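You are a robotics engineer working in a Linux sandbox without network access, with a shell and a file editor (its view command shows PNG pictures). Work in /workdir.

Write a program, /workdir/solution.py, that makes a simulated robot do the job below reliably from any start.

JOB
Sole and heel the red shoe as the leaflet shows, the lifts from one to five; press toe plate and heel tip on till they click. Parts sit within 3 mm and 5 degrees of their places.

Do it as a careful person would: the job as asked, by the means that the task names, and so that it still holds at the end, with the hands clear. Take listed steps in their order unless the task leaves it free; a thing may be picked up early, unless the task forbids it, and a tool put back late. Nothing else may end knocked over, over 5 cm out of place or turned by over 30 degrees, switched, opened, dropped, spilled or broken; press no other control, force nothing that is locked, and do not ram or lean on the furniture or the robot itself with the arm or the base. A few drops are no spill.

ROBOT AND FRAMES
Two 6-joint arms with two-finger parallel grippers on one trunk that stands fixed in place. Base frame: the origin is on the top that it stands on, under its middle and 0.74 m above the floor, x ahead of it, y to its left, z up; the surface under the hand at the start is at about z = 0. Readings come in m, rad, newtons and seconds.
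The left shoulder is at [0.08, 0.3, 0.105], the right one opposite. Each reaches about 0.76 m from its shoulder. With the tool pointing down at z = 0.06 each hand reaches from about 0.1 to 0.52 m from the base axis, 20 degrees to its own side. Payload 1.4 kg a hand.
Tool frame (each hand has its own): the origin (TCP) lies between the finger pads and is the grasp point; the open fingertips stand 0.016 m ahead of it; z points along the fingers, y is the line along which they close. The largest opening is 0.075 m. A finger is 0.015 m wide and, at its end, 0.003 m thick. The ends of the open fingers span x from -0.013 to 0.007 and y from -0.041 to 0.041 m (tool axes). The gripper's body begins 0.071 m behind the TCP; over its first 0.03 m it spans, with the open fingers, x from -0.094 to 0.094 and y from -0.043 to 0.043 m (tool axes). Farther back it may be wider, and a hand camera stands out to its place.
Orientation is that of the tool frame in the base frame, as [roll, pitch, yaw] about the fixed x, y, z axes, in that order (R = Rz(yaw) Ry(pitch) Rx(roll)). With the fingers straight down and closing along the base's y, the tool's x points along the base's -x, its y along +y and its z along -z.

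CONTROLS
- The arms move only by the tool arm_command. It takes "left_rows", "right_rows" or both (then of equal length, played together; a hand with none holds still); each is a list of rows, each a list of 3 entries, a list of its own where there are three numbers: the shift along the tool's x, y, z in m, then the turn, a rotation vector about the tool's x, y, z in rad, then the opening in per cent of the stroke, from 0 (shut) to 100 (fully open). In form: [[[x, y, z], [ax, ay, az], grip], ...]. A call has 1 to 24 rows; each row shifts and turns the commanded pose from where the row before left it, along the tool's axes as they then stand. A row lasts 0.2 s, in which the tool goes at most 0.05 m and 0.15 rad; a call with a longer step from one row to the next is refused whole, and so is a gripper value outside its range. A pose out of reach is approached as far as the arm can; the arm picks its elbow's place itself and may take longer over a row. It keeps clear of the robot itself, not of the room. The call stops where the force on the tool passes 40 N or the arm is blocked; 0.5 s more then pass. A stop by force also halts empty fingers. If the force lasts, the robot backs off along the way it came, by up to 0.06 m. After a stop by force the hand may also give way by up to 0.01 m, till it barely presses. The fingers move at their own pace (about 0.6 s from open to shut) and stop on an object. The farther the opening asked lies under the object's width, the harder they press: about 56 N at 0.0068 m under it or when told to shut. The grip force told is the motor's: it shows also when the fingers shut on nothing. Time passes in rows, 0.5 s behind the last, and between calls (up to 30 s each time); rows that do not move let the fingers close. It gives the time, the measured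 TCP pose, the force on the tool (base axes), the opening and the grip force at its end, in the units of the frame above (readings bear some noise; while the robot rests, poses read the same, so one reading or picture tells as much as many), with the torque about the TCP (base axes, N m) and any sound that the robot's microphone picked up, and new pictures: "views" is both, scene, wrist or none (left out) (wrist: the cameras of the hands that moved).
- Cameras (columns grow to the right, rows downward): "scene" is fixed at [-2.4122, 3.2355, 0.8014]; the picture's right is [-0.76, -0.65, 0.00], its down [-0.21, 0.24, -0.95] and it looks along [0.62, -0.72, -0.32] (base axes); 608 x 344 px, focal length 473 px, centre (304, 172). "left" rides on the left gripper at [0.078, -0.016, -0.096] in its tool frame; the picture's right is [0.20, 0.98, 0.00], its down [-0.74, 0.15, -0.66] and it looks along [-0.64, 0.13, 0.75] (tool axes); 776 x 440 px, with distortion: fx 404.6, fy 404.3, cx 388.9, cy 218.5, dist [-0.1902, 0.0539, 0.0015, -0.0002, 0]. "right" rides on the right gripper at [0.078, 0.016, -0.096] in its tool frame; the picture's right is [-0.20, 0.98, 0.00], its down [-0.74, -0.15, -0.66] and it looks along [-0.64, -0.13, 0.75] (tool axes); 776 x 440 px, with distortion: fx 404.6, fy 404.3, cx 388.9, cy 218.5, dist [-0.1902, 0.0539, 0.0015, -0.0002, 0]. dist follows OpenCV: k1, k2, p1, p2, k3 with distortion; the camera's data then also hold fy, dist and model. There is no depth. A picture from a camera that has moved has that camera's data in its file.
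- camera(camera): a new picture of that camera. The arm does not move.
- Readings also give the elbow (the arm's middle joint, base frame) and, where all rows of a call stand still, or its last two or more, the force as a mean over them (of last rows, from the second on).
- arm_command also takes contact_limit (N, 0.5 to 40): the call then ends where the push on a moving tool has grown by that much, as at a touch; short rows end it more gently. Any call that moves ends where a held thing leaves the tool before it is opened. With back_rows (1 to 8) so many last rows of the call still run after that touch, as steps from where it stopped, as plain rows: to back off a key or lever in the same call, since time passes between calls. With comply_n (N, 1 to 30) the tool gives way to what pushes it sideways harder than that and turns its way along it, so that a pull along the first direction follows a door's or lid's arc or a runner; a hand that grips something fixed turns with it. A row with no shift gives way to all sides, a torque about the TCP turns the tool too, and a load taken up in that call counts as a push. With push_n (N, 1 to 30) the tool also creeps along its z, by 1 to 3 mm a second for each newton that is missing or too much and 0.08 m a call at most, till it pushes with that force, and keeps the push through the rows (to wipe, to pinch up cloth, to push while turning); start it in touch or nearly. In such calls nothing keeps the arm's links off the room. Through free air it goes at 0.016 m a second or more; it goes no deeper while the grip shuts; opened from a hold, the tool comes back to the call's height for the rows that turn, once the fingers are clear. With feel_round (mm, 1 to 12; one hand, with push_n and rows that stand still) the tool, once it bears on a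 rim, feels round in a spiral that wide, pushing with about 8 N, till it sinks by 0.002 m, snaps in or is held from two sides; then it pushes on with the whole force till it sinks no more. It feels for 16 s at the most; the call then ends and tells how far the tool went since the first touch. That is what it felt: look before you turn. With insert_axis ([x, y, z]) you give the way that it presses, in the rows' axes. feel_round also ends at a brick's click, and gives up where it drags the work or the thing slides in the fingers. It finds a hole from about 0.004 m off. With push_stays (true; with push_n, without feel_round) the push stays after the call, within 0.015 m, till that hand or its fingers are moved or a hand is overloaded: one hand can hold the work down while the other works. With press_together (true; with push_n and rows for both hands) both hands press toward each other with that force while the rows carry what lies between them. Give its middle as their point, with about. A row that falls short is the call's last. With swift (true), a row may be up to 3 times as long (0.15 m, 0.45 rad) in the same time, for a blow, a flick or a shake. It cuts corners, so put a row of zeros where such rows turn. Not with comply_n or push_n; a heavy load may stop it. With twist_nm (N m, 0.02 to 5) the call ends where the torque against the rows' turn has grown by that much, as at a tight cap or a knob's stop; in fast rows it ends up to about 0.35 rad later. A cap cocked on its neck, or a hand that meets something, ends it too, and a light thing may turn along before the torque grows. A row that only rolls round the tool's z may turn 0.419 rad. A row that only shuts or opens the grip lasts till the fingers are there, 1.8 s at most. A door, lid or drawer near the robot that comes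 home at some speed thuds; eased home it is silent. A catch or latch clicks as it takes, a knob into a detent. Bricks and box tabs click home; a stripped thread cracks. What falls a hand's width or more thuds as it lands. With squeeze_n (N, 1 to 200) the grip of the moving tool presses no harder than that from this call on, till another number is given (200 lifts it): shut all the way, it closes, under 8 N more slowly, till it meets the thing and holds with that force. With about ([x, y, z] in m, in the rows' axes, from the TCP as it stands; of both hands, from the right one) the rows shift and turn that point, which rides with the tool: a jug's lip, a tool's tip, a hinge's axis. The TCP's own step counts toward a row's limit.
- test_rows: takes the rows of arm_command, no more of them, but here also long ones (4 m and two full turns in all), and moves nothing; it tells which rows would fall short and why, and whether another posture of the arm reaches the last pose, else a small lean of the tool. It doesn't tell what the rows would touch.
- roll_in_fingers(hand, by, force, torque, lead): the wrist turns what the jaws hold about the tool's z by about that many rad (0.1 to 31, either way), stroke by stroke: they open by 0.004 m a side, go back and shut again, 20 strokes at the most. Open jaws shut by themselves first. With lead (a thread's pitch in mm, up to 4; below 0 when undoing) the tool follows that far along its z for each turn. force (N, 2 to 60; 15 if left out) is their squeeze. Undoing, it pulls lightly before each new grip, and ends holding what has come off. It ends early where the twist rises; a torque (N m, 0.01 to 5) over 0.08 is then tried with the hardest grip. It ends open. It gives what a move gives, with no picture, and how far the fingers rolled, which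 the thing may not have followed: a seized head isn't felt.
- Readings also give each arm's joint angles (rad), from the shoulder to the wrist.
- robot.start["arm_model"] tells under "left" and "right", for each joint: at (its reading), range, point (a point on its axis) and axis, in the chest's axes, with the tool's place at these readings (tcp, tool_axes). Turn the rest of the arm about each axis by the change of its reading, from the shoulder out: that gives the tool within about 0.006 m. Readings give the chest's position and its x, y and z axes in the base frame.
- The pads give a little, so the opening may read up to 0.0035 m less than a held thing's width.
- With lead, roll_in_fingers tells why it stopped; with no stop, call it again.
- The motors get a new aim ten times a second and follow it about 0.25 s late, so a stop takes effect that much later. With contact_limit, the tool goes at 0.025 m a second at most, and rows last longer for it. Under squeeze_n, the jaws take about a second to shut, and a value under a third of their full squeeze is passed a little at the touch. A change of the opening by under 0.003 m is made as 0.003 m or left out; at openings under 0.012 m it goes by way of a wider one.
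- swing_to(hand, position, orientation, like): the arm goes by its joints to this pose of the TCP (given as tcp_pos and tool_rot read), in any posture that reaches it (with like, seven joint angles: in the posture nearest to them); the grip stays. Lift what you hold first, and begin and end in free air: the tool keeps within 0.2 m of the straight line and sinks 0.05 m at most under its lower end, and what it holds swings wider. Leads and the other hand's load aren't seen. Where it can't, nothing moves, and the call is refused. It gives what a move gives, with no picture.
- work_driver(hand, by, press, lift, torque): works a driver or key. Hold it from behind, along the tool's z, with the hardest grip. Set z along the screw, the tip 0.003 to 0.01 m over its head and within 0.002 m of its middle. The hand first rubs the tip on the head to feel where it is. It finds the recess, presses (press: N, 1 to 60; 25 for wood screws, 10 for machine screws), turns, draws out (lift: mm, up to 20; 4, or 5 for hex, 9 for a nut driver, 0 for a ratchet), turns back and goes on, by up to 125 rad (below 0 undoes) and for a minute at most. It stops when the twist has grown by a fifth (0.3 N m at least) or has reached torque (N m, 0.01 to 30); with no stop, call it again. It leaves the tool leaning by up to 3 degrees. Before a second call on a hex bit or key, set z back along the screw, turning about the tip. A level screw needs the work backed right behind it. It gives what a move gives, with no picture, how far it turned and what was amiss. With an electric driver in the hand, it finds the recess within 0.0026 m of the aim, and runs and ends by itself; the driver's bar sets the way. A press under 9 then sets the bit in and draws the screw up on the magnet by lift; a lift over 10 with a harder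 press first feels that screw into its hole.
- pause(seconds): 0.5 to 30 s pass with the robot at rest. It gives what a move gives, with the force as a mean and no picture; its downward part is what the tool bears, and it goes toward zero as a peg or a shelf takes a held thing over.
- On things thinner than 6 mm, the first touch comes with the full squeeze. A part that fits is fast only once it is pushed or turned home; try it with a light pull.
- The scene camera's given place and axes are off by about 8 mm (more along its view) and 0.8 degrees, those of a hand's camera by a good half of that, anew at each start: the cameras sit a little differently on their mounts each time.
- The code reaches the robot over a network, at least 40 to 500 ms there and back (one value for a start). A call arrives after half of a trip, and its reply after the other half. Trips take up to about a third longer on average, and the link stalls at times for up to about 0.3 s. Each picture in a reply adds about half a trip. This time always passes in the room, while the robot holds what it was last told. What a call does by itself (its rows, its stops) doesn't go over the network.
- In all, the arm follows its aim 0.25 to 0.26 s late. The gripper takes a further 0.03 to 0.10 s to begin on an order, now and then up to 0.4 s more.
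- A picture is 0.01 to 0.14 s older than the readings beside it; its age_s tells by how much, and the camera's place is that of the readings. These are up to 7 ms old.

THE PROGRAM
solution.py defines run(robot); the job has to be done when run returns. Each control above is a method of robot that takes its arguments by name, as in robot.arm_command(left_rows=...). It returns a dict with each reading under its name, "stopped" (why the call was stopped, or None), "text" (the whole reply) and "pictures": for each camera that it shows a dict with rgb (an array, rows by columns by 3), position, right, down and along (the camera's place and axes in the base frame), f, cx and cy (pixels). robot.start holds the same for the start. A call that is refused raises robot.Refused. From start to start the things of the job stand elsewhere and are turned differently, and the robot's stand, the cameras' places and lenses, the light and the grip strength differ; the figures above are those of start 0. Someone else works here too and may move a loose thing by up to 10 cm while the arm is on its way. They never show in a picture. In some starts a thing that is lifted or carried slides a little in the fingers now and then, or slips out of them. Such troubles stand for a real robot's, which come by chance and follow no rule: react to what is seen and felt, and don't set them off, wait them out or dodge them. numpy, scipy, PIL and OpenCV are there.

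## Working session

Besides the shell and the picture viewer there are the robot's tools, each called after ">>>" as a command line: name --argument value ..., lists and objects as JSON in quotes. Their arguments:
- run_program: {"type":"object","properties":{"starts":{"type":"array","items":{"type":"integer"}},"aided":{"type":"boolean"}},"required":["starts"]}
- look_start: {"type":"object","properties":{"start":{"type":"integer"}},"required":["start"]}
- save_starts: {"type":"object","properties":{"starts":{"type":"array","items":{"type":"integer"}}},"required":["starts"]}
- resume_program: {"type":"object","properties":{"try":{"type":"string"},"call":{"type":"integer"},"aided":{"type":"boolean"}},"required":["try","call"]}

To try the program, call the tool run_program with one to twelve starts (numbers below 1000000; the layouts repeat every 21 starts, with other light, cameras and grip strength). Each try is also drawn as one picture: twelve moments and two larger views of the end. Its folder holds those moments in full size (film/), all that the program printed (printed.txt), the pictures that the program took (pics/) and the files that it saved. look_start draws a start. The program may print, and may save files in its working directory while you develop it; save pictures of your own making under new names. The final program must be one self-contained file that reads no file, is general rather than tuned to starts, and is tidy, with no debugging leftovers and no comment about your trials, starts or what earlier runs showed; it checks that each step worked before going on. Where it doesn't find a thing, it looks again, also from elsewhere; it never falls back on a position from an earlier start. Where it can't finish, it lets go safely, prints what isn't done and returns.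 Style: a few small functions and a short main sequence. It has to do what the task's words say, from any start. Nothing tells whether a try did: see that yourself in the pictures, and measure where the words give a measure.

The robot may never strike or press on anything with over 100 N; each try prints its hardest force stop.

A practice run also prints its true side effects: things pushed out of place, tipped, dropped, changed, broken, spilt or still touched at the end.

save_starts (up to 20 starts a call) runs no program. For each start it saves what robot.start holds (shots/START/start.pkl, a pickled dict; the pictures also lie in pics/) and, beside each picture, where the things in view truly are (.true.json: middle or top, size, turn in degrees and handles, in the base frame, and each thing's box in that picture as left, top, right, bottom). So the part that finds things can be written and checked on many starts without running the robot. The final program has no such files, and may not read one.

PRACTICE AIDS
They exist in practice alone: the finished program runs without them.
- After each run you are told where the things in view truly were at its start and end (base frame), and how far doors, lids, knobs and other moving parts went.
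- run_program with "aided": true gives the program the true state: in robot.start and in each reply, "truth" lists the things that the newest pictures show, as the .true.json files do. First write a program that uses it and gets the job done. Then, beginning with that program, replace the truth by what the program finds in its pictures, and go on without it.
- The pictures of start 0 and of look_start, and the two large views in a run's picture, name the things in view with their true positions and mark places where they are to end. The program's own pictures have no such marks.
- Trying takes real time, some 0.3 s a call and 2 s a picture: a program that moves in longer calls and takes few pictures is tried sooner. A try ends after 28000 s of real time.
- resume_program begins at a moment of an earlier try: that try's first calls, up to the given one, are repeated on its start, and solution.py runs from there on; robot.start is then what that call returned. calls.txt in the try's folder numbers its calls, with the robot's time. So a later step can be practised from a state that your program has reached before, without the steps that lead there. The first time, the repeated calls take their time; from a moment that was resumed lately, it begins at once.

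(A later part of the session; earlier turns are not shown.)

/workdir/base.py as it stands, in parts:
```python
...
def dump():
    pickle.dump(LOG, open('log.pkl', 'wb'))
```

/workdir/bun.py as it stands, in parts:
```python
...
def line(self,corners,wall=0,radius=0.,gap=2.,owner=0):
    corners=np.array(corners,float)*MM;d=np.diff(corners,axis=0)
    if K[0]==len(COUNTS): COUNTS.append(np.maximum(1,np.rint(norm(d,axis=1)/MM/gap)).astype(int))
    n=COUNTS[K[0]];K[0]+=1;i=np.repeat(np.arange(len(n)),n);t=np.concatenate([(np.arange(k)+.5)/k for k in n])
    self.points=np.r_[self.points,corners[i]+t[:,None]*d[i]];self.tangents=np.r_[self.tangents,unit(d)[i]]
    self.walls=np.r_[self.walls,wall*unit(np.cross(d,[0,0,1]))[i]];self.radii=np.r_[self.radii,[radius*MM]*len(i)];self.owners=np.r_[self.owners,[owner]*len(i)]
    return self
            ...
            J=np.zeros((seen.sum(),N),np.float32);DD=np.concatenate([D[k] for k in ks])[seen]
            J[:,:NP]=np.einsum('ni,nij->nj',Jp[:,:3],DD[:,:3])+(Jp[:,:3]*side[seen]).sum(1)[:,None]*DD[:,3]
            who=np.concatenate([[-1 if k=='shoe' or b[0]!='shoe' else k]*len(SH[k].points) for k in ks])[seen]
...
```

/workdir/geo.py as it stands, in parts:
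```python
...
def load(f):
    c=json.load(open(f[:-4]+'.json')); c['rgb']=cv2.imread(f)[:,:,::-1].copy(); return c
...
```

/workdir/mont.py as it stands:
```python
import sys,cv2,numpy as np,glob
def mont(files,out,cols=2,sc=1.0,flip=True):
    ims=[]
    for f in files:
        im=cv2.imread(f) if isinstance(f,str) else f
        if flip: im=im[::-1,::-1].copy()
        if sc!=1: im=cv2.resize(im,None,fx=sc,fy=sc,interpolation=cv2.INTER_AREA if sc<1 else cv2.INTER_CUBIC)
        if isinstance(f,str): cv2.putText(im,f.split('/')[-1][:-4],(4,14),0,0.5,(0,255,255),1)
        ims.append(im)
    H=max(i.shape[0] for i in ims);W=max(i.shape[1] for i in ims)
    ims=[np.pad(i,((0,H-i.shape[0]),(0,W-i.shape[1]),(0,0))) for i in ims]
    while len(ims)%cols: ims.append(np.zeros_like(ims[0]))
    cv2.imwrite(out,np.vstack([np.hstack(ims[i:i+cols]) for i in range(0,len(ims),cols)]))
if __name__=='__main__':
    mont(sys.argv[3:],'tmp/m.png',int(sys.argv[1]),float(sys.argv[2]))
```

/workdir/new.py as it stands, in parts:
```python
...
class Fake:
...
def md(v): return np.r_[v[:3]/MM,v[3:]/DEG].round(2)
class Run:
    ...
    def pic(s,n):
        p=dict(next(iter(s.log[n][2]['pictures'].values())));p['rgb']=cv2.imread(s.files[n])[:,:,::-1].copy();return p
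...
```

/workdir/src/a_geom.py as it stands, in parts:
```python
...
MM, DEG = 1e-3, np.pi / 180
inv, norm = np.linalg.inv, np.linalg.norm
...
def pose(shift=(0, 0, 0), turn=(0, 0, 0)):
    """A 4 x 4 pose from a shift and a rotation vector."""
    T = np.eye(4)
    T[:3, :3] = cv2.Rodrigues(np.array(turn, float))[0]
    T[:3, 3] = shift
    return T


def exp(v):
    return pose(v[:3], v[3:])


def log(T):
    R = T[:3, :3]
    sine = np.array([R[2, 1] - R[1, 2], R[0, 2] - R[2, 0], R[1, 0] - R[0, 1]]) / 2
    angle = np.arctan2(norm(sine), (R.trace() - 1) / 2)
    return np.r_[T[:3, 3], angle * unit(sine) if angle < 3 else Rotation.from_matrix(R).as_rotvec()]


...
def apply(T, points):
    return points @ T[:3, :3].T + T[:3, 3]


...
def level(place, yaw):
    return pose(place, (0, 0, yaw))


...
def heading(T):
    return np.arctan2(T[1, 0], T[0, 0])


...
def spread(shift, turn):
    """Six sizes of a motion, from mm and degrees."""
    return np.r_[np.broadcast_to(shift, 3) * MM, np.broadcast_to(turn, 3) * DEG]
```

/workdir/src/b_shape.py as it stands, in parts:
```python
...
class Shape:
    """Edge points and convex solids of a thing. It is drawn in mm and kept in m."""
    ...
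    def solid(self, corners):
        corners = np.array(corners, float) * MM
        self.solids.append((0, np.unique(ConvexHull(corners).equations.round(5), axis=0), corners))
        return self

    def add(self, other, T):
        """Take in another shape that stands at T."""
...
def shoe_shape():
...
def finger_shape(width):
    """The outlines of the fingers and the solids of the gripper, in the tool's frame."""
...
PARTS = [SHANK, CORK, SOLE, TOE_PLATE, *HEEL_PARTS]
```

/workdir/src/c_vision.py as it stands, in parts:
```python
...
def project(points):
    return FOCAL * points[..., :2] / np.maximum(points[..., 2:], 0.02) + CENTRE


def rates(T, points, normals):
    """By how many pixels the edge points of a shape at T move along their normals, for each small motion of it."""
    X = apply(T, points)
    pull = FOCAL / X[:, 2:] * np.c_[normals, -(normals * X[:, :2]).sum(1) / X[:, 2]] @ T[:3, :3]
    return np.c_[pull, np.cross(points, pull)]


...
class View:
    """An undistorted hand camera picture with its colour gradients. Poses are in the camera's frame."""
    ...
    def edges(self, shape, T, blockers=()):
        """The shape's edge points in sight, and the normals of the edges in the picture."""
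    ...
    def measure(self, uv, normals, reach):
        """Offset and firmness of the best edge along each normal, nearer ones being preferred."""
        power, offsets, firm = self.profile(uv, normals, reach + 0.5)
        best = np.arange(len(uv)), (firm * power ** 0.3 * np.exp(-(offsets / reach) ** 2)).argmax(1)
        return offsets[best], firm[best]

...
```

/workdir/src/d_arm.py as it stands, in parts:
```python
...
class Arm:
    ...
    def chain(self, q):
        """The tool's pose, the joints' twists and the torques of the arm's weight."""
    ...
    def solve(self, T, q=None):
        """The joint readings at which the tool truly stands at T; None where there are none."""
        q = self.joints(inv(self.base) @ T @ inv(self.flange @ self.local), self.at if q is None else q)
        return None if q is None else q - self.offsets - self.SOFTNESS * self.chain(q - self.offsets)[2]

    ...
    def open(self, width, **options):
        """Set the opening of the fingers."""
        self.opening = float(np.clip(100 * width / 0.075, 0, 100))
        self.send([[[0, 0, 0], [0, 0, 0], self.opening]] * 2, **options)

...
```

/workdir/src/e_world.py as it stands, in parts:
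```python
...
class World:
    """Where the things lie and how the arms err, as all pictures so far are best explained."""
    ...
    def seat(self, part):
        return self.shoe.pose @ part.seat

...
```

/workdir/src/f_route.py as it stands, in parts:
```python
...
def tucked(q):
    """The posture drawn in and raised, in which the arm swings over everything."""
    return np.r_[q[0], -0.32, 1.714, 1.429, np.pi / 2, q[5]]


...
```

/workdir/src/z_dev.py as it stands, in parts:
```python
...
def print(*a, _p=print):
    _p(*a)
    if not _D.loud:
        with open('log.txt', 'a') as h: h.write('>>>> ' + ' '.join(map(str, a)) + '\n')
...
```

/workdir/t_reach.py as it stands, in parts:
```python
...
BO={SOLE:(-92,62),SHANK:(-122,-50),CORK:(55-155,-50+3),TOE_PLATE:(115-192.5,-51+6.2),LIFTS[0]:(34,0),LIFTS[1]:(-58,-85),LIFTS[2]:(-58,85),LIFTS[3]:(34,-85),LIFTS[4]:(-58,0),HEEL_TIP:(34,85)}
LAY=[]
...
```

View /workdir/tmp/m.png

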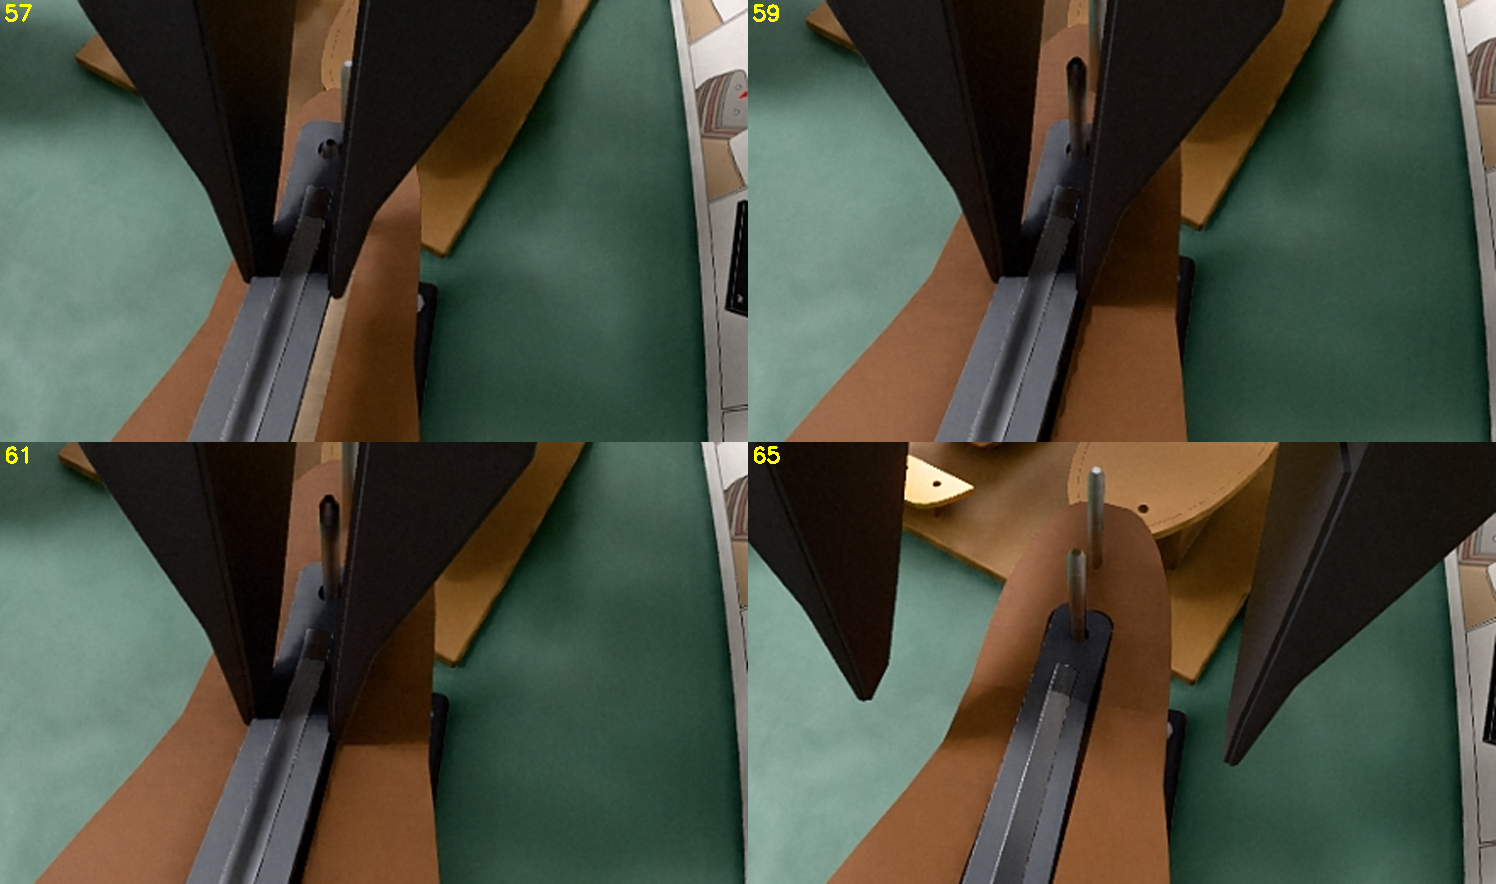

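```bash
cd /workdir; cat > c.py <<'EOF'
from new import *
from t_reach import LAY,BO
obs=pickle.load(open('tmp/obs_016_start3.pkl','rb'));r=Run('016_start3')
# board frames from first sighting of parts
def first(k):
    for o in obs:
        for b in o['bodies']:
            if b[0]==k and b[3]>0 and norm(b[1][:3,3])<.16: return o['eye']@b[1]
def board(k):
    p=PARTS[k];T=first(k);T=level(T[:3,3],heading(T));return T@inv(pose([BO[p][0]*MM+p.seat[0,3],BO[p][1]*MM+p.seat[1,3],.02+p.foot]))
BL,BR=board(1),board(4);BL[2,3]=BR[2,3]=0
for k in range(10): print(k,md(log(inv(BL if k<4 else BR)@first(k))))
pickle.dump((BL,BR),open('tmp/boards.pkl','wb'))
for B,name,lo in (BL,'L',150),(BR,'R',240):
    sc=[]
    for o in obs:
        if o['n']<lo: continue
        X=apply(inv(o['eye'])@B,np.array([(x,y,.007) for x in np.linspace(-.1,.1,5) for y in np.linspace(-.1,.1,5)]));uv=project(X)
        ok=(X[:,2]>.03)&(uv[:,0]>40)&(uv[:,0]<920)&(uv[:,1]>30)&(uv[:,1]<330)
        sc.append((ok.mean().round(2),o['n'],round(float(norm(X,axis=1).mean()),2)))
    print(name,[(float(a),b,c) for a,b,c in sorted(sc)[::-1][:24]])
EOF
python c.py
```

```text
0 [-62.81 -50.29  26.73  -0.07   1.13  -0.2 ]
1 [ 55.   -50.    19.77  -0.05  -0.26  -0.  ]
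2 [-32.5   62.52  27.17   0.77  -0.22   0.11]
3 [115.15 -50.49  20.23  -0.38  -0.61  -0.25]
4 [41.7   0.   20.47  0.07 -0.01  0.  ]
5 [-50.01 -86.3   20.76   0.03  -0.     0.09]
6 [-50.58  84.75  20.06  -0.05  -0.16  -0.04]
7 [ 42.68 -85.69  20.26  -0.18  -0.03   0.03]
8 [-49.35  -0.54  20.41   0.12  -0.3    0.04]
9 [43.4  85.12 19.74 -0.36 -0.35 -0.22]
L [(1.0, 737, 0.57), (1.0, 733, 0.55), (1.0, 661, 0.57), (1.0, 657, 0.55), (1.0, 507, 0.57), (1.0, 503, 0.55), (1.0, 331, 0.58), (1.0, 327, 0.55), (1.0, 247, 0.57), (1.0, 243, 0.55), (1.0, 157, 0.57), (1.0, 153, 0.55), (0.88, 160, 0.3), (0.76, 162, 0.26), (0.72, 164, 0.32), (0.68, 182, 0.27), (0.64, 236, 0.42), (0.6, 726, 0.42), (0.6, 650, 0.42), (0.6, 496, 0.42), (0.6, 320, 0.42), (0.56, 586, 0.34), (0.56, 410, 0.34), (0.56, 312, 0.33)]
R [(1.0, 730, 0.55), (1.0, 654, 0.55), (1.0, 500, 0.55), (1.0, 324, 0.55), (1.0, 240, 0.55), (0.96, 520, 0.26), (0.92, 339, 0.27), (0.88, 498, 0.43), (0.88, 322, 0.43), (0.84, 728, 0.43), (0.84, 535, 0.25), (0.84, 512, 0.27), (0.8, 652, 0.43), (0.8, 522, 0.25), (0.8, 510, 0.31), (0.8, 419, 0.3), (0.8, 252, 0.27), (0.76, 664, 0.26), (0.76, 516, 0.29), (0.76, 250, 0.31), (0.72, 608, 0.2), (0.72, 598, 0.22), (0.72, 525, 0.24), (0.72, 261, 0.19)]
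```

```bash
cd /workdir; cat > c.py <<'EOF'
from new import *
obs={o['n']:o for o in pickle.load(open('tmp/obs_016_start3.pkl','rb'))};r=Run('016_start3');BL,BR=pickle.load(open('tmp/boards.pkl','rb'))
def ortho(n,B,z,s=2.6):
    v=View(r.pic(n));g=np.arange(-150,150,1/s);X,Y=np.meshgrid(g,-g)
    uv=project(apply(inv(obs[n]['eye'])@B,np.stack([X,Y,X*0+z],-1)*MM)).astype(np.float32)
    im=cv2.remap((v.rgb*v.inside[...,None]).astype(np.uint8)[:,:,::-1].copy(),uv,None,cv2.INTER_CUBIC)
    for k in range(-140,141,20):
        p=int((k+150)*s)
        for q in range(-140,141,20): cv2.circle(im,(p,int((q+150)*s)),1,(255,255,0),-1)
        cv2.putText(im,str(k),(p-10,12),0,.35,(0,255,255));cv2.putText(im,str(-k),(0,p+4),0,.35,(0,255,255))
    return im
cv2.imwrite('tmp/m.png',np.vstack([np.hstack([ortho(162,BL,20),ortho(182,BL,20)]),np.hstack([ortho(726,BL,20),ortho(664,BR,20)])]))
EOF
python c.py
```

```text
(no output)
```

View /workdir/tmp/m.png

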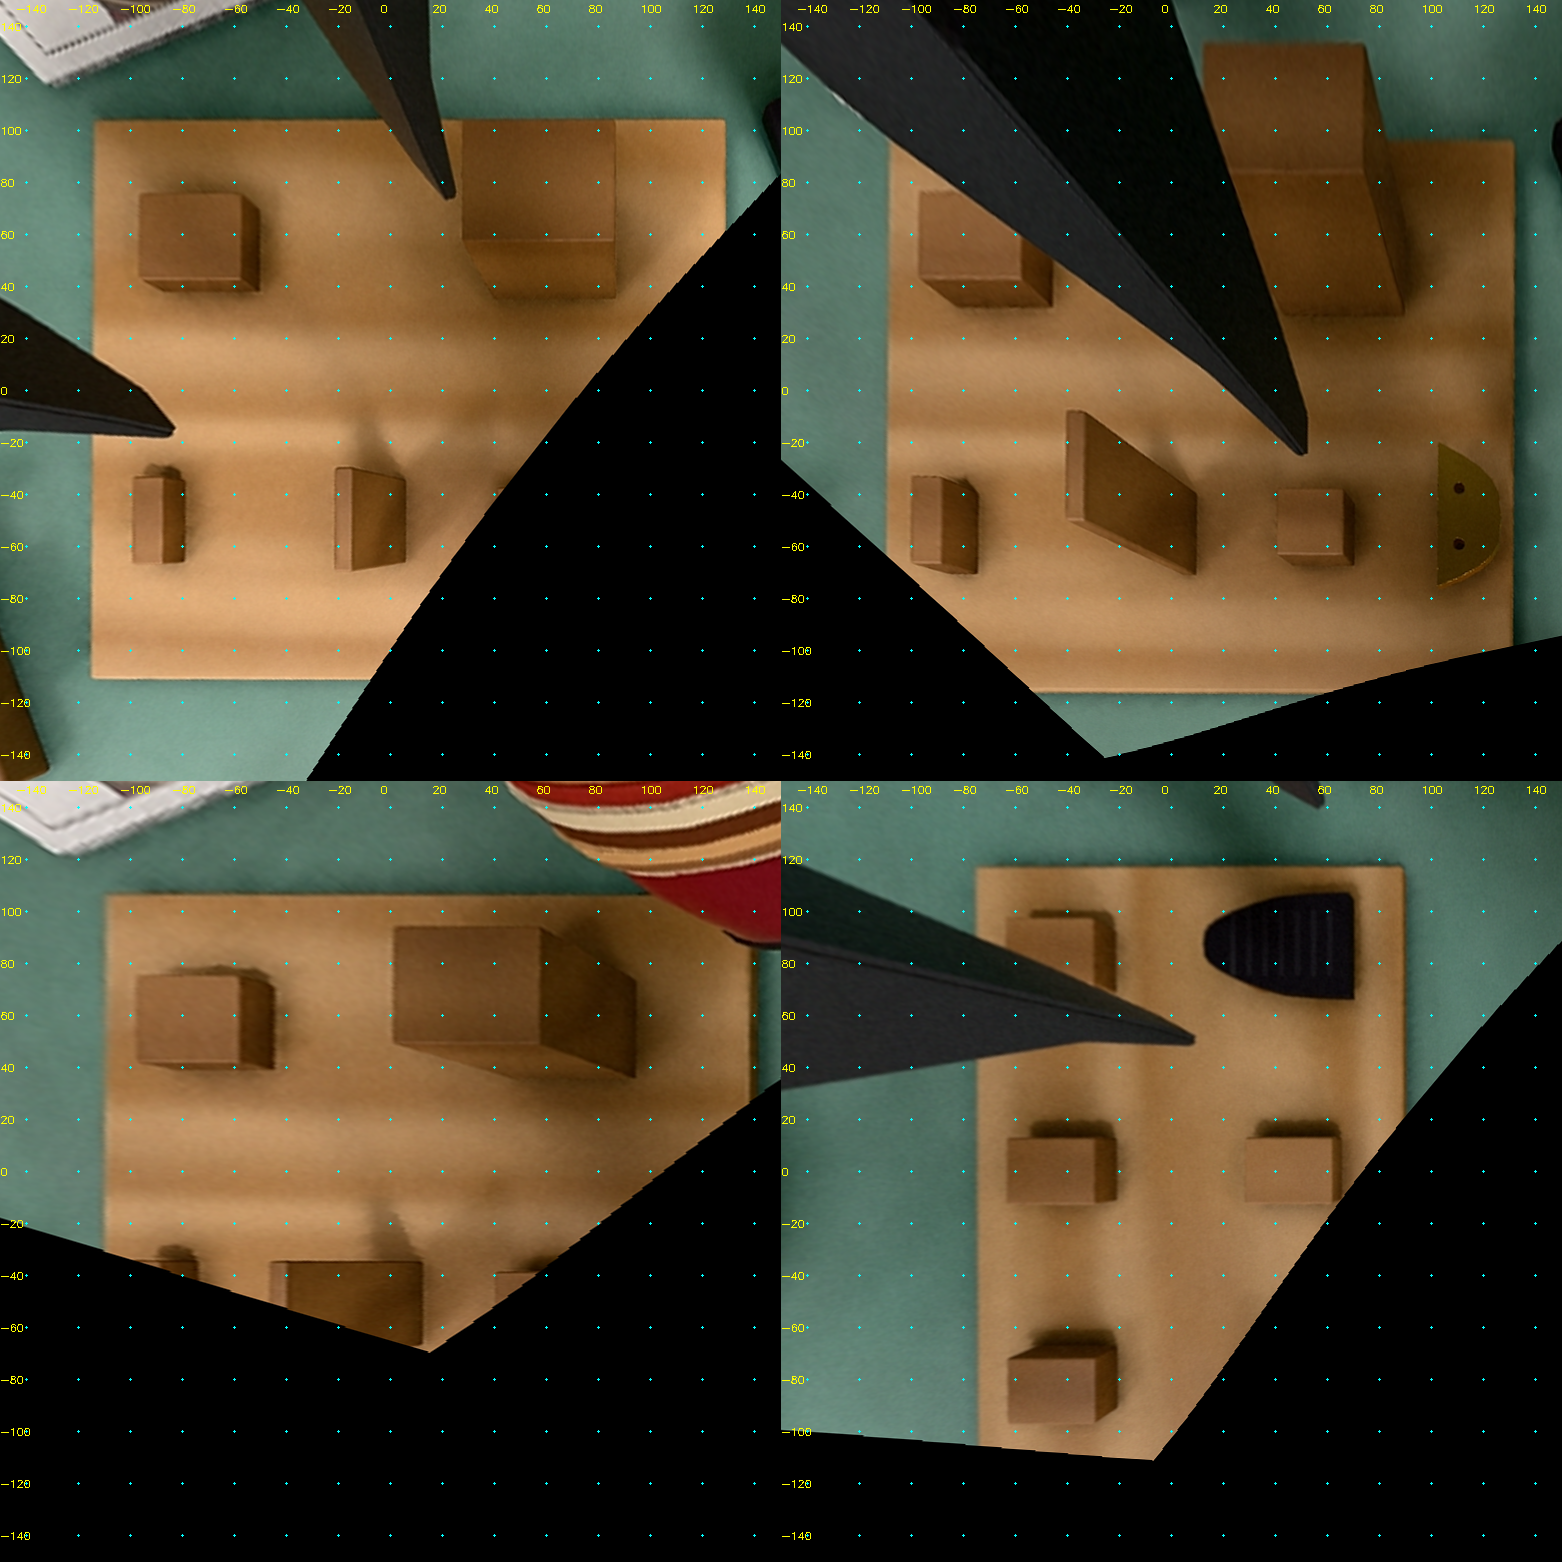

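```bash
cd /workdir; cat > c.py <<'EOF'
from new import *
obs=pickle.load(open('tmp/obs_016_start3.pkl','rb'));r=Run('016_start3');BL,BR=pickle.load(open('tmp/boards.pkl','rb'))
L=np.array([(-130,130,-115,115,7),(-97,-58,43,76,20),(36,84,38,76,54),(-99,-87,-66,-33,20),(-4,2,-66,-34,54),(42,66,-63,-38,20),(107,121,-62,-38,20)],float)
R=np.array([(-88,88,-125,125,7)]+[(x-17,x+17,y-13,y+13,20) for x in (-46,46) for y in (-85,0,85)],float)
def shape(A):
    s=Shape()
    for k,(a,b,c,d,h) in enumerate(A):
        o=Shape().line([(a,c,h),(b,c,h),(b,d,h),(a,d,h),(a,c,h)],gap=1e9)
        P=np.array([(a,c,h),(b,c,h),(b,d,h),(a,d,h),(a,c,h)])*MM;n=40 if k==0 else 10;t=(np.arange(n)[:,None]+.5)/n
        o.points=np.concatenate([p+t*(q-p) for p,q in zip(P,P[1:])]);o.tangents=np.repeat(o.tangents,n,0);o.walls=o.points*0;o.radii=np.zeros(4*n);o.owners=np.zeros(4*n,int)
        s.add(o.solid(list(product((a,b),(c,d),(0,h)))),np.eye(4))
    return s
for A,B,lo in (L,BL,236),(R,BR,700):
  use=[o for o in obs if o['n']>=lo and norm((inv(o['eye'])@B)[:3,3])<.45 and not any(b[3]<0 for b in o['bodies'])] if lo<300 else [o for o in obs if 655<o['n']<680 or o['n']>724]
  use=use[::max(1,len(use)//30)];V=[View(r.pic(o['n'])) for o in use];Ts=[inv(o['eye'])@B for o in use];A0=A.copy()
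  for it,reach in enumerate((6,5,4,3,3,2,2,2)):
    s=shape(A);D=np.stack([(shape(A+1e-3*e.reshape(A.shape)).points-s.points)/1e-3 for e in np.eye(A.size)],-1)
    H=np.eye(A.size)/9;g=-(A-A0).ravel()/9;back=[];sup=[]
    for k,(o,v) in enumerate(zip(use,V)):
        T=Ts[k];v.blockers=[(finger_shape(o['width']),inv(o['mount'])),(shoe_shape(),inv(o['eye'])@o['shoe'])]
        p,n=v.edges(s,T)
        if len(p)<60: continue
        idx=norm(p[:,None]-s.points,axis=2).argmin(1);d,f=v.measure(project(apply(T,p)),n,reach);w=.5*f/(1+(d/.3/reach)**2);Jp=rates(T,p,n);J=np.einsum('ni,nij->nj',Jp[:,:3],D[idx])
        hold=np.diag(1/spread(1.5,.3)**2);Ai=inv(Jp.T*w@Jp+hold);Bm=Jp.T*w@J;gp=Jp.T@(w*d)-hold@log(inv(inv(o['eye'])@B)@T)
        H+=J.T*w@J-Bm.T@Ai@Bm;g+=J.T@(w*d)-Bm.T@Ai@gp;back.append((k,Ai@gp,Ai@Bm));sup.append((f*np.exp(-(d/1.2)**2)).mean())
    st=np.linalg.solve(H,g);A+=st.reshape(A.shape)
    for k,a,M in back: Ts[k]=Ts[k]@exp(a-M@st)
  print(len(back),np.mean(sup));print(A.round(1))
EOF
OMP_NUM_THREADS=1 python c.py
```

```text
22 0.7984671015293341
[[-127.2  132.2 -114.9  113.     8.6]
 [ -97.6  -57.5   42.3   76.3   20.6]
 [  37.1   86.5   38.6   78.9   54.4]
 [-100.3  -87.8  -67.4  -33.4   20.3]
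 [  -4.6    1.3  -67.6  -33.9   54.1]
 [  40.7   66.8  -63.4  -37.7   20.4]
 [ 106.6  120.5  -65.1  -36.8   20.5]]
11 0.7623036750609543
[[ -88.6   86.8 -125.2  124.3    7. ]
 [ -63.7  -30.   -98.1  -72.6   19.3]
 [ -63.6  -30.   -13.3   13.    19.4]
 [ -63.9  -30.1   71.6   98.1   19.3]
 [  28.9   62.6  -98.3  -71.3   19.2]
 [  28.3   62.1  -13.1   12.7   19.5]
 [  29.2   61.9   71.9   98.8   19. ]]
```

```bash
cd /workdir; awk '/insert lift 2/{f=1} /fit_part lift 3/{f=0} f' runs/016_start3/log.txt | cut -c1-170;  awk '/insert lift 4/{f=1} /fit_part lift 5/{f=0} f' runs/016_start3/log.txt | cut -c1-170; awk '/insert sole/{f=1} /tour/{f=0} f' runs/016_start3/log.txt | cut -c1-170; python -c "
from new import *
st=pickle.load(open('shots/2/start.pkl','rb'));w=World(Fake(st));a=w.left;print(a.chain(tucked(a.at))[0], a.points[0])"
```

```text
[379 493s] insert lift 2
[381 498s]   look l shoe:0.72/0.8 loc [ 0.2  0.2 -0. ] F [-2.5  2.4 -4.6]  seat [ 1.2 -1.2 48.2  0.2 -0.1 -0.1] T[ 0.9 -0.4 48.4] yaw 0 tilt 1
[383 499s]   look l shoe:0.71/0.7 loc [ 0.2 -0.2 -0.1] F [ 3.1 -1.6  2.2]  seat [ 0.8 -1.8 32.7 -0.2 -0.   0. ] T[ 0.9 -1.4 33.4] yaw 0 tilt 0
[385 500s]   look l shoe:0.72/0.7 loc [ 0.3 -0.5  0.1] F [ 3.4 -1.8  2.4]  seat [ 0.6 -1.1 30.6 -0.1 -0.   0. ] T[ 0.9 -0.4 30.4] yaw 0 tilt 0
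[387 502s]   look l shoe:0.73/0.7 loc [ 0.5 -0.4  0. ] F [-2.5  0.6 -1.8]  seat [-1.  -0.  30.4 -0.1  0.   0.1] T[-1.1  0.6 30.4] yaw 0 tilt 0
[389 503s]   look l shoe:0.74/0.7 loc [ 0.5 -0.4  0. ] F [-1.8  0.7 -0.9]  seat [-1.   0.  30.4 -0.1  0.   0.1] T[-1.1  0.6 30.4] yaw 0 tilt 0
[391 504s]   look l shoe:0.71/0.7 loc [ 0.3 -0.1  0. ] F [-0.3 -1.2 -0.5]  seat [-0.6  0.8 30.3 -0.1  0.1  0. ] T[-0.1  1.6 30.4] yaw 0 tilt 0
[393 506s]   look l shoe:0.71/0.7 loc [ 0.2  0.2 -0.1] F [-1.5  0.8 -2.7]  seat [-0.4  0.8 30.1 -0.1  0.1 -0. ] T[-0.1  1.6 30.4] yaw 0 tilt 0
[395 507s]   look l shoe:0.72/0.7 loc [ 0.2  0.2 -0. ] F [ 3.1 -0.3  2.4]  seat [ 0.6  0.6 28.1  0.4 -0.  -0.2] T[ 0.9  1.6 28.4] yaw 0 tilt 1
[397 509s]   look l shoe:0.71/0.7 loc [-0.2 -0.1 -0.3] F [ 0.8 -0.1 11.3]  seat [ 0.5  0.6 27.6  1.2 -0.3 -0.2] T[ 0.9  0.6 28.4] yaw 0 tilt 2
[398 526s]    !! None ['the left tool went since the first touch: [-0.0005, -0.0003, 0.0]']
[399 526s]   look l shoe:0.69/0.7 loc [-0.5 -1.  -0.5] F [-2.3 -2.1  6.8]  seat [ 0.4  0.8 27.6  2.9 -0.5 -0.4] T[ 0.9  0.6 28.4] yaw -1 tilt 3
[401 528s]   look l shoe:0.73/0.7 loc [ 0.4 -0.5  0.1] F [-3.9  1.5 -3.1]  seat [-1.8 -5.7 31.7  0.7  0.2 -0.1] T[-1.1 -5.4 32.4] yaw 0 tilt 1
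[403 529s]   look l shoe:0.73/0.7 loc [ 0.4 -0.3  0.1] F [-0.2 -0.3 -0.8]  seat [-0.9 -3.3 28.8 -0.6  0.2  0.1] T[-1.1 -2.4 29.4] yaw 0 tilt 0
[405 530s]   look l shoe:0.72/0.7 loc [ 0.4 -0.2  0.1] F [-2.6  0.5 -2.7]  seat [ 0.  -0.7 29.9 -0.4  0.2  0.1] T[-0.1 -0.4 30.4] yaw 0 tilt 0
[407 532s]   look l shoe:0.74/0.7 loc [ 0.3 -0.4  0.1] F [ 2.3 -1.9  3.4]  seat [-0.6 -1.5 23.2 -0.3 -0.3  0.4] T[-0.1 -0.4 23.4] yaw 0 tilt 0
[408 532s]   look l shoe:0.73/0.7 loc [ 0.2 -0.4  0.1] F [ 2.3 -1.9  3.4]  seat [-0.6 -1.5 23.1 -0.4 -0.3  0.4] T[-0.1 -0.4 23.4] yaw 0 tilt 0
[410 534s]   look l shoe:0.68/0.7 loc [ 0.2 -0.4  0. ] F [ 3.8 -2.2  2.4]  seat [-0.6 -1.5  7.4 -0.4 -0.2  0.3] T[-0.1 -0.4  7.4] yaw 0 tilt 0
[411 537s]    !! stopped in row 4 (left hand): the force on the tool changed by as much as w []
[412 537s]   look l shoe:0.70/0.6 loc [ 0.1 -0.5  0.2] F [ 1.4 -1.5  1.9]  seat [-0.6 -1.3  0.1 -0.5 -0.2  0.3] T[-0.1 -0.4  0.4] yaw 0 tilt 0
[412 537s] let_go left
[414 540s] inspect lift 2
[416 541s]   inspected lift 2 False 0.66/1.2 [-0.3 -1.  -0.1  0.1  0.   0.1] [-0.1 -0.4  0.4] yaw 0 tilt 0
[559 740s] insert lift 4
[561 745s]   look l shoe:0.65/0.9 loc [ 0.5 -0.6 -0.1] F [-3.5  1.  -3.5]  seat [ 2.1 -2.1 34.9 -0.1 -0.2 -0.1] T[ 1.6 -1.4 34.4] yaw 0 tilt 0
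[563 746s]   look l shoe:0.70/0.9 loc [ 0.1  0.  -0.3] F [ 3.8 -1.1  2.8]  seat [-0.6 -0.4 21.7 -0.1  0.2 -0. ] T[-0.4  0.6 21.4] yaw 0 tilt 0
[565 748s]   look l shoe:0.69/0.9 loc [ 0.1 -0.  -0.3] F [ 2.6 -0.1  2.1]  seat [-0.2  0.4 17.9  0.1  0.2 -0.1] T[-0.4  1.6 17.4] yaw 0 tilt 0
[567 750s]   look l shoe:0.69/0.9 loc [-0.2  0.  -0.5] F [ 0.7 -0.4 12.3]  seat [ 0.1  0.5 15.8  0.6  0.1 -0.2] T[-0.4  1.6 16.4] yaw 0 tilt 1
[568 767s]    !! None ['the left tool went since the first touch: [-0.0005, -0.0004, 0.0]']
[569 767s]   look l shoe:0.67/0.9 loc [-0.7 -0.6 -0.8] F [ 1.7 -1.3 10.8]  seat [ 0.3  0.4 16.2  2.2 -0.5 -0.2] T[ 0.6  1.6 16.4] yaw 0 tilt 3
[571 769s]   look l shoe:0.70/0.9 loc [ 0.2 -0.3 -0.3] F [-3.7  1.1 -3.7]  seat [-3.1 -5.7 19.9  0.4  0.   0. ] T[-3.4 -4.4 19.4] yaw 0 tilt 1
[573 770s]   look l shoe:0.69/0.9 loc [ 0.1  0.1 -0.3] F [-2.3  1.6 -2.8]  seat [-1.5 -1.8 16.3 -0.3  0.3 -0.1] T[-1.4 -1.4 16.4] yaw 0 tilt 0
[575 772s]   look l shoe:0.71/0.9 loc [ 0.1  0.  -0.3] F [-2.9  0.8 -3.5]  seat [-0.5 -1.4 17.7 -0.4  0.1 -0.1] T[-0.4 -0.4 17.4] yaw 0 tilt 0
[577 773s]   look l shoe:0.71/0.9 loc [-0.1  0.1 -0.3] F [-0.2  0.9 -0.4]  seat [-0.  -1.6 17.8 -0.4  0.1  0.2] T[-0.4 -0.4 17.4] yaw 0 tilt 0
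[579 774s]   look l shoe:0.70/0.9 loc [ 0.1  0.  -0.3] F [ 0.1 -0.6  0.6]  seat [ 0.3 -0.6 17.6 -0.2 -0.   0.2] T[-0.4  0.6 17.4] yaw 0 tilt 0
[581 776s]   look l shoe:0.69/0.9 loc [ 0.3 -0.3 -0.3] F [ 1.5 -1.3  1.8]  seat [-0.4 -0.9 12.3 -0.3  0.   0.4] T[-0.4 -0.4 12.4] yaw 0 tilt 0
[582 776s]   look l shoe:0.70/0.9 loc [ 0.3 -0.3 -0.3] F [ 1.5 -1.3  1.8]  seat [-0.4 -0.9 12.4 -0.4  0.   0.4] T[-0.4 -0.4 12.4] yaw 0 tilt 0
[584 778s]   look l shoe:0.68/0.8 loc [ 0.2 -0.3 -0.3] F [ 2.5 -0.8  2.4]  seat [-0.4 -0.9  8.6 -0.5  0.1  0.2] T[-0.4 -0.4  8.4] yaw 0 tilt 0
[586 780s]   look l shoe:0.66/0.8 loc [ 0.2  0.1 -0.1] F [ 2.  -1.4  2.4]  seat [-0.4 -1.1  1.  -0.5  0.2  0. ] T[-0.4 -0.4  0.4] yaw 0 tilt 0
[586 780s] let_go left
[588 783s] inspect lift 4
[590 784s]   inspected lift 4 False 0.66/1.2 [-0.3 -0.4  0.1  0.1  0.   0.1] [-0.4 -0.4  0.4] yaw 0 tilt 0
[127 163s] insert sole
[129 168s]   look l  loc [0. 0. 0.] F [-4.2  1.  -4. ]  seat [-0.7  0.5 58.5  0.2  0.7 -0.4] T[-0.9 -0.7 57.8] yaw 0 tilt 1
[131 170s]   look l  loc [0. 0. 0.] F [ 4.4 -1.2  1.3]  seat [-0.3 -2.7 45.8 -0.6 -0.   0.1] T[ 0.1 -3.7 45.8] yaw 0 tilt 1
[133 171s]   look l  loc [0. 0. 0.] F [ 2.8 -1.   1.4]  seat [-0.4 -1.4 41.  -0.5 -0.1  0.1] T[ 0.1 -2.7 40.8] yaw 0 tilt 0
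[135 172s]   look l  loc [0. 0. 0.] F [ 2.1 -0.1  0.6]  seat [-0.  -0.1 40.6  0.1 -0.2 -0.1] T[ 0.1 -0.7 39.8] yaw 0 tilt 0
[137 174s]   held 0.83/0.5 moved [-0.3  0.1  0.8  1.2  5.2  0.3] w 0.0522
[137 174s]   look l  loc [0. 0. 0.] F [-1.9  0.3 -1.5]  seat [ 0.1 -0.8 36.5  1.5  4.8  0.3] T[ 2.1 -1.7 32.8] yaw 0 tilt 5
[138 194s]    !! None ['the left tool went since the first touch: [0.0001, 0.0025, -0.0014]']
[139 194s]   held 0.78/0.5 moved [ 0.1  0.   0.1  0.1  1.5 -0.2] w 0.0521
[139 194s]   look l  loc [0. 0. 0.] F [-2.1 -7.7  1.7]  seat [-3.8  0.4 -1.   1.7 -0.1  0.2] T[0.1 0.3 0.8] yaw 0 tilt 1
[140 194s]   look l  loc [0. 0. 0.] F [-2.1 -7.7  1.7]  seat [-3.8  0.4 -1.   1.7 -0.1  0.2] T[0.1 0.3 0.8] yaw 0 tilt 1
[140 194s] let_go left
[142 197s] inspect sole
[144 198s]   inspected sole False 0.77/0.5 [-0.   0.1  0.   0.   0.  -0.3] [0.1 0.3 0.8] yaw 0 tilt 0
[[-0.95  -0.003  0.313  0.261]
 [-0.004  1.    -0.001  0.299]
 [-0.313 -0.002 -0.95   0.216]
 [ 0.     0.     0.     1.   ]] [0.06  0.3   0.064]
```

```bash
cd /workdir; python - <<'EOF'
import pickle
for r,ns in ('016_start2',(191,207)),('016_start3',(60,229,398)):
    L=pickle.load(open(f'runs/{r}/log.pkl','rb'))
    for n in ns:
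        print(n,{k:v for k,v in L[n][1].items() if 'rows' not in k},'|',L[n][2]['stopped'],'|',[l for l in L[n][2]['text'].split('\n') if not l.startswith(('left_','right_','chest','truth','time','stopped'))][:4],[k for k in L[n][2] if not k.startswith(('left_','right_','chest'))])
EOF
```

```text
191 {'views': 'none'} | stopped in row 7 (left hand): the held thing left the tool; the commanded pose is now the measured one | ["left joints allow a turn about the tool's z of: [1.92, -2.443]", 'heard: thud'] ['stopped', 'text', 'time', "left joints allow a turn about the tool's z of", 'heard', 'stopped in row 7 (left hand)', 'truth', 'pictures']
207 {'views': 'none'} | stopped in row 2 (left hand): the force on the tool passed its limit at 55 N (the readings are from after the stop); the commanded pose is now the measured one | ["left joints allow a turn about the tool's z of: [1.571, -2.967]", 'stops so far: 1, the hardest at 55 N'] ['stopped', 'text', 'time', "left joints allow a turn about the tool's z of", 'stops so far', 'stopped in row 2 (left hand)', 'truth', 'pictures']
60 {'views': 'none', 'contact_limit': 5} | stopped in row 5 (left hand): the force on the tool changed by as much as was asked; the commanded pose now lies on the row's line, as far along as the tool got | ["left joints allow a turn about the tool's z of: [4.014, -0.175]"] ['stopped', 'text', 'time', "left joints allow a turn about the tool's z of", 'stopped in row 5 (left hand)', 'truth', 'pictures']
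229 {'views': 'none', 'push_n': 25, 'feel_round': 3, 'insert_axis': [0.3164213977775181, -0.0022976661528248898, 0.9486159495595523]} | stopped in row 3 (left hand): it sank and bears again, or is held from two sides; the commanded pose is now the measured one | ["left joints allow a turn about the tool's z of: [2.967, -1.222]", 'the left tool went since the first touch: [-0.0002, 0.0006, -0.0013]', 'heard: snap'] ['stopped', 'text', 'time', "left joints allow a turn about the tool's z of", 'the left tool went since the first touch', 'heard', 'stopped in row 3 (left hand)', 'truth', 'pictures']
398 {'views': 'none', 'push_n': 8, 'feel_round': 3, 'insert_axis': [0.2768927342774607, 0.004364673259720814, 0.9608909216616043]} | None | ["left joints allow a turn about the tool's z of: [2.618, -1.745]", 'the left tool went since the first touch: [-0.0005, -0.0003, 0.0]'] ['stopped', 'text', 'time', "left joints allow a turn about the tool's z of", 'the left tool went since the first touch', 'truth', 'pictures']
```

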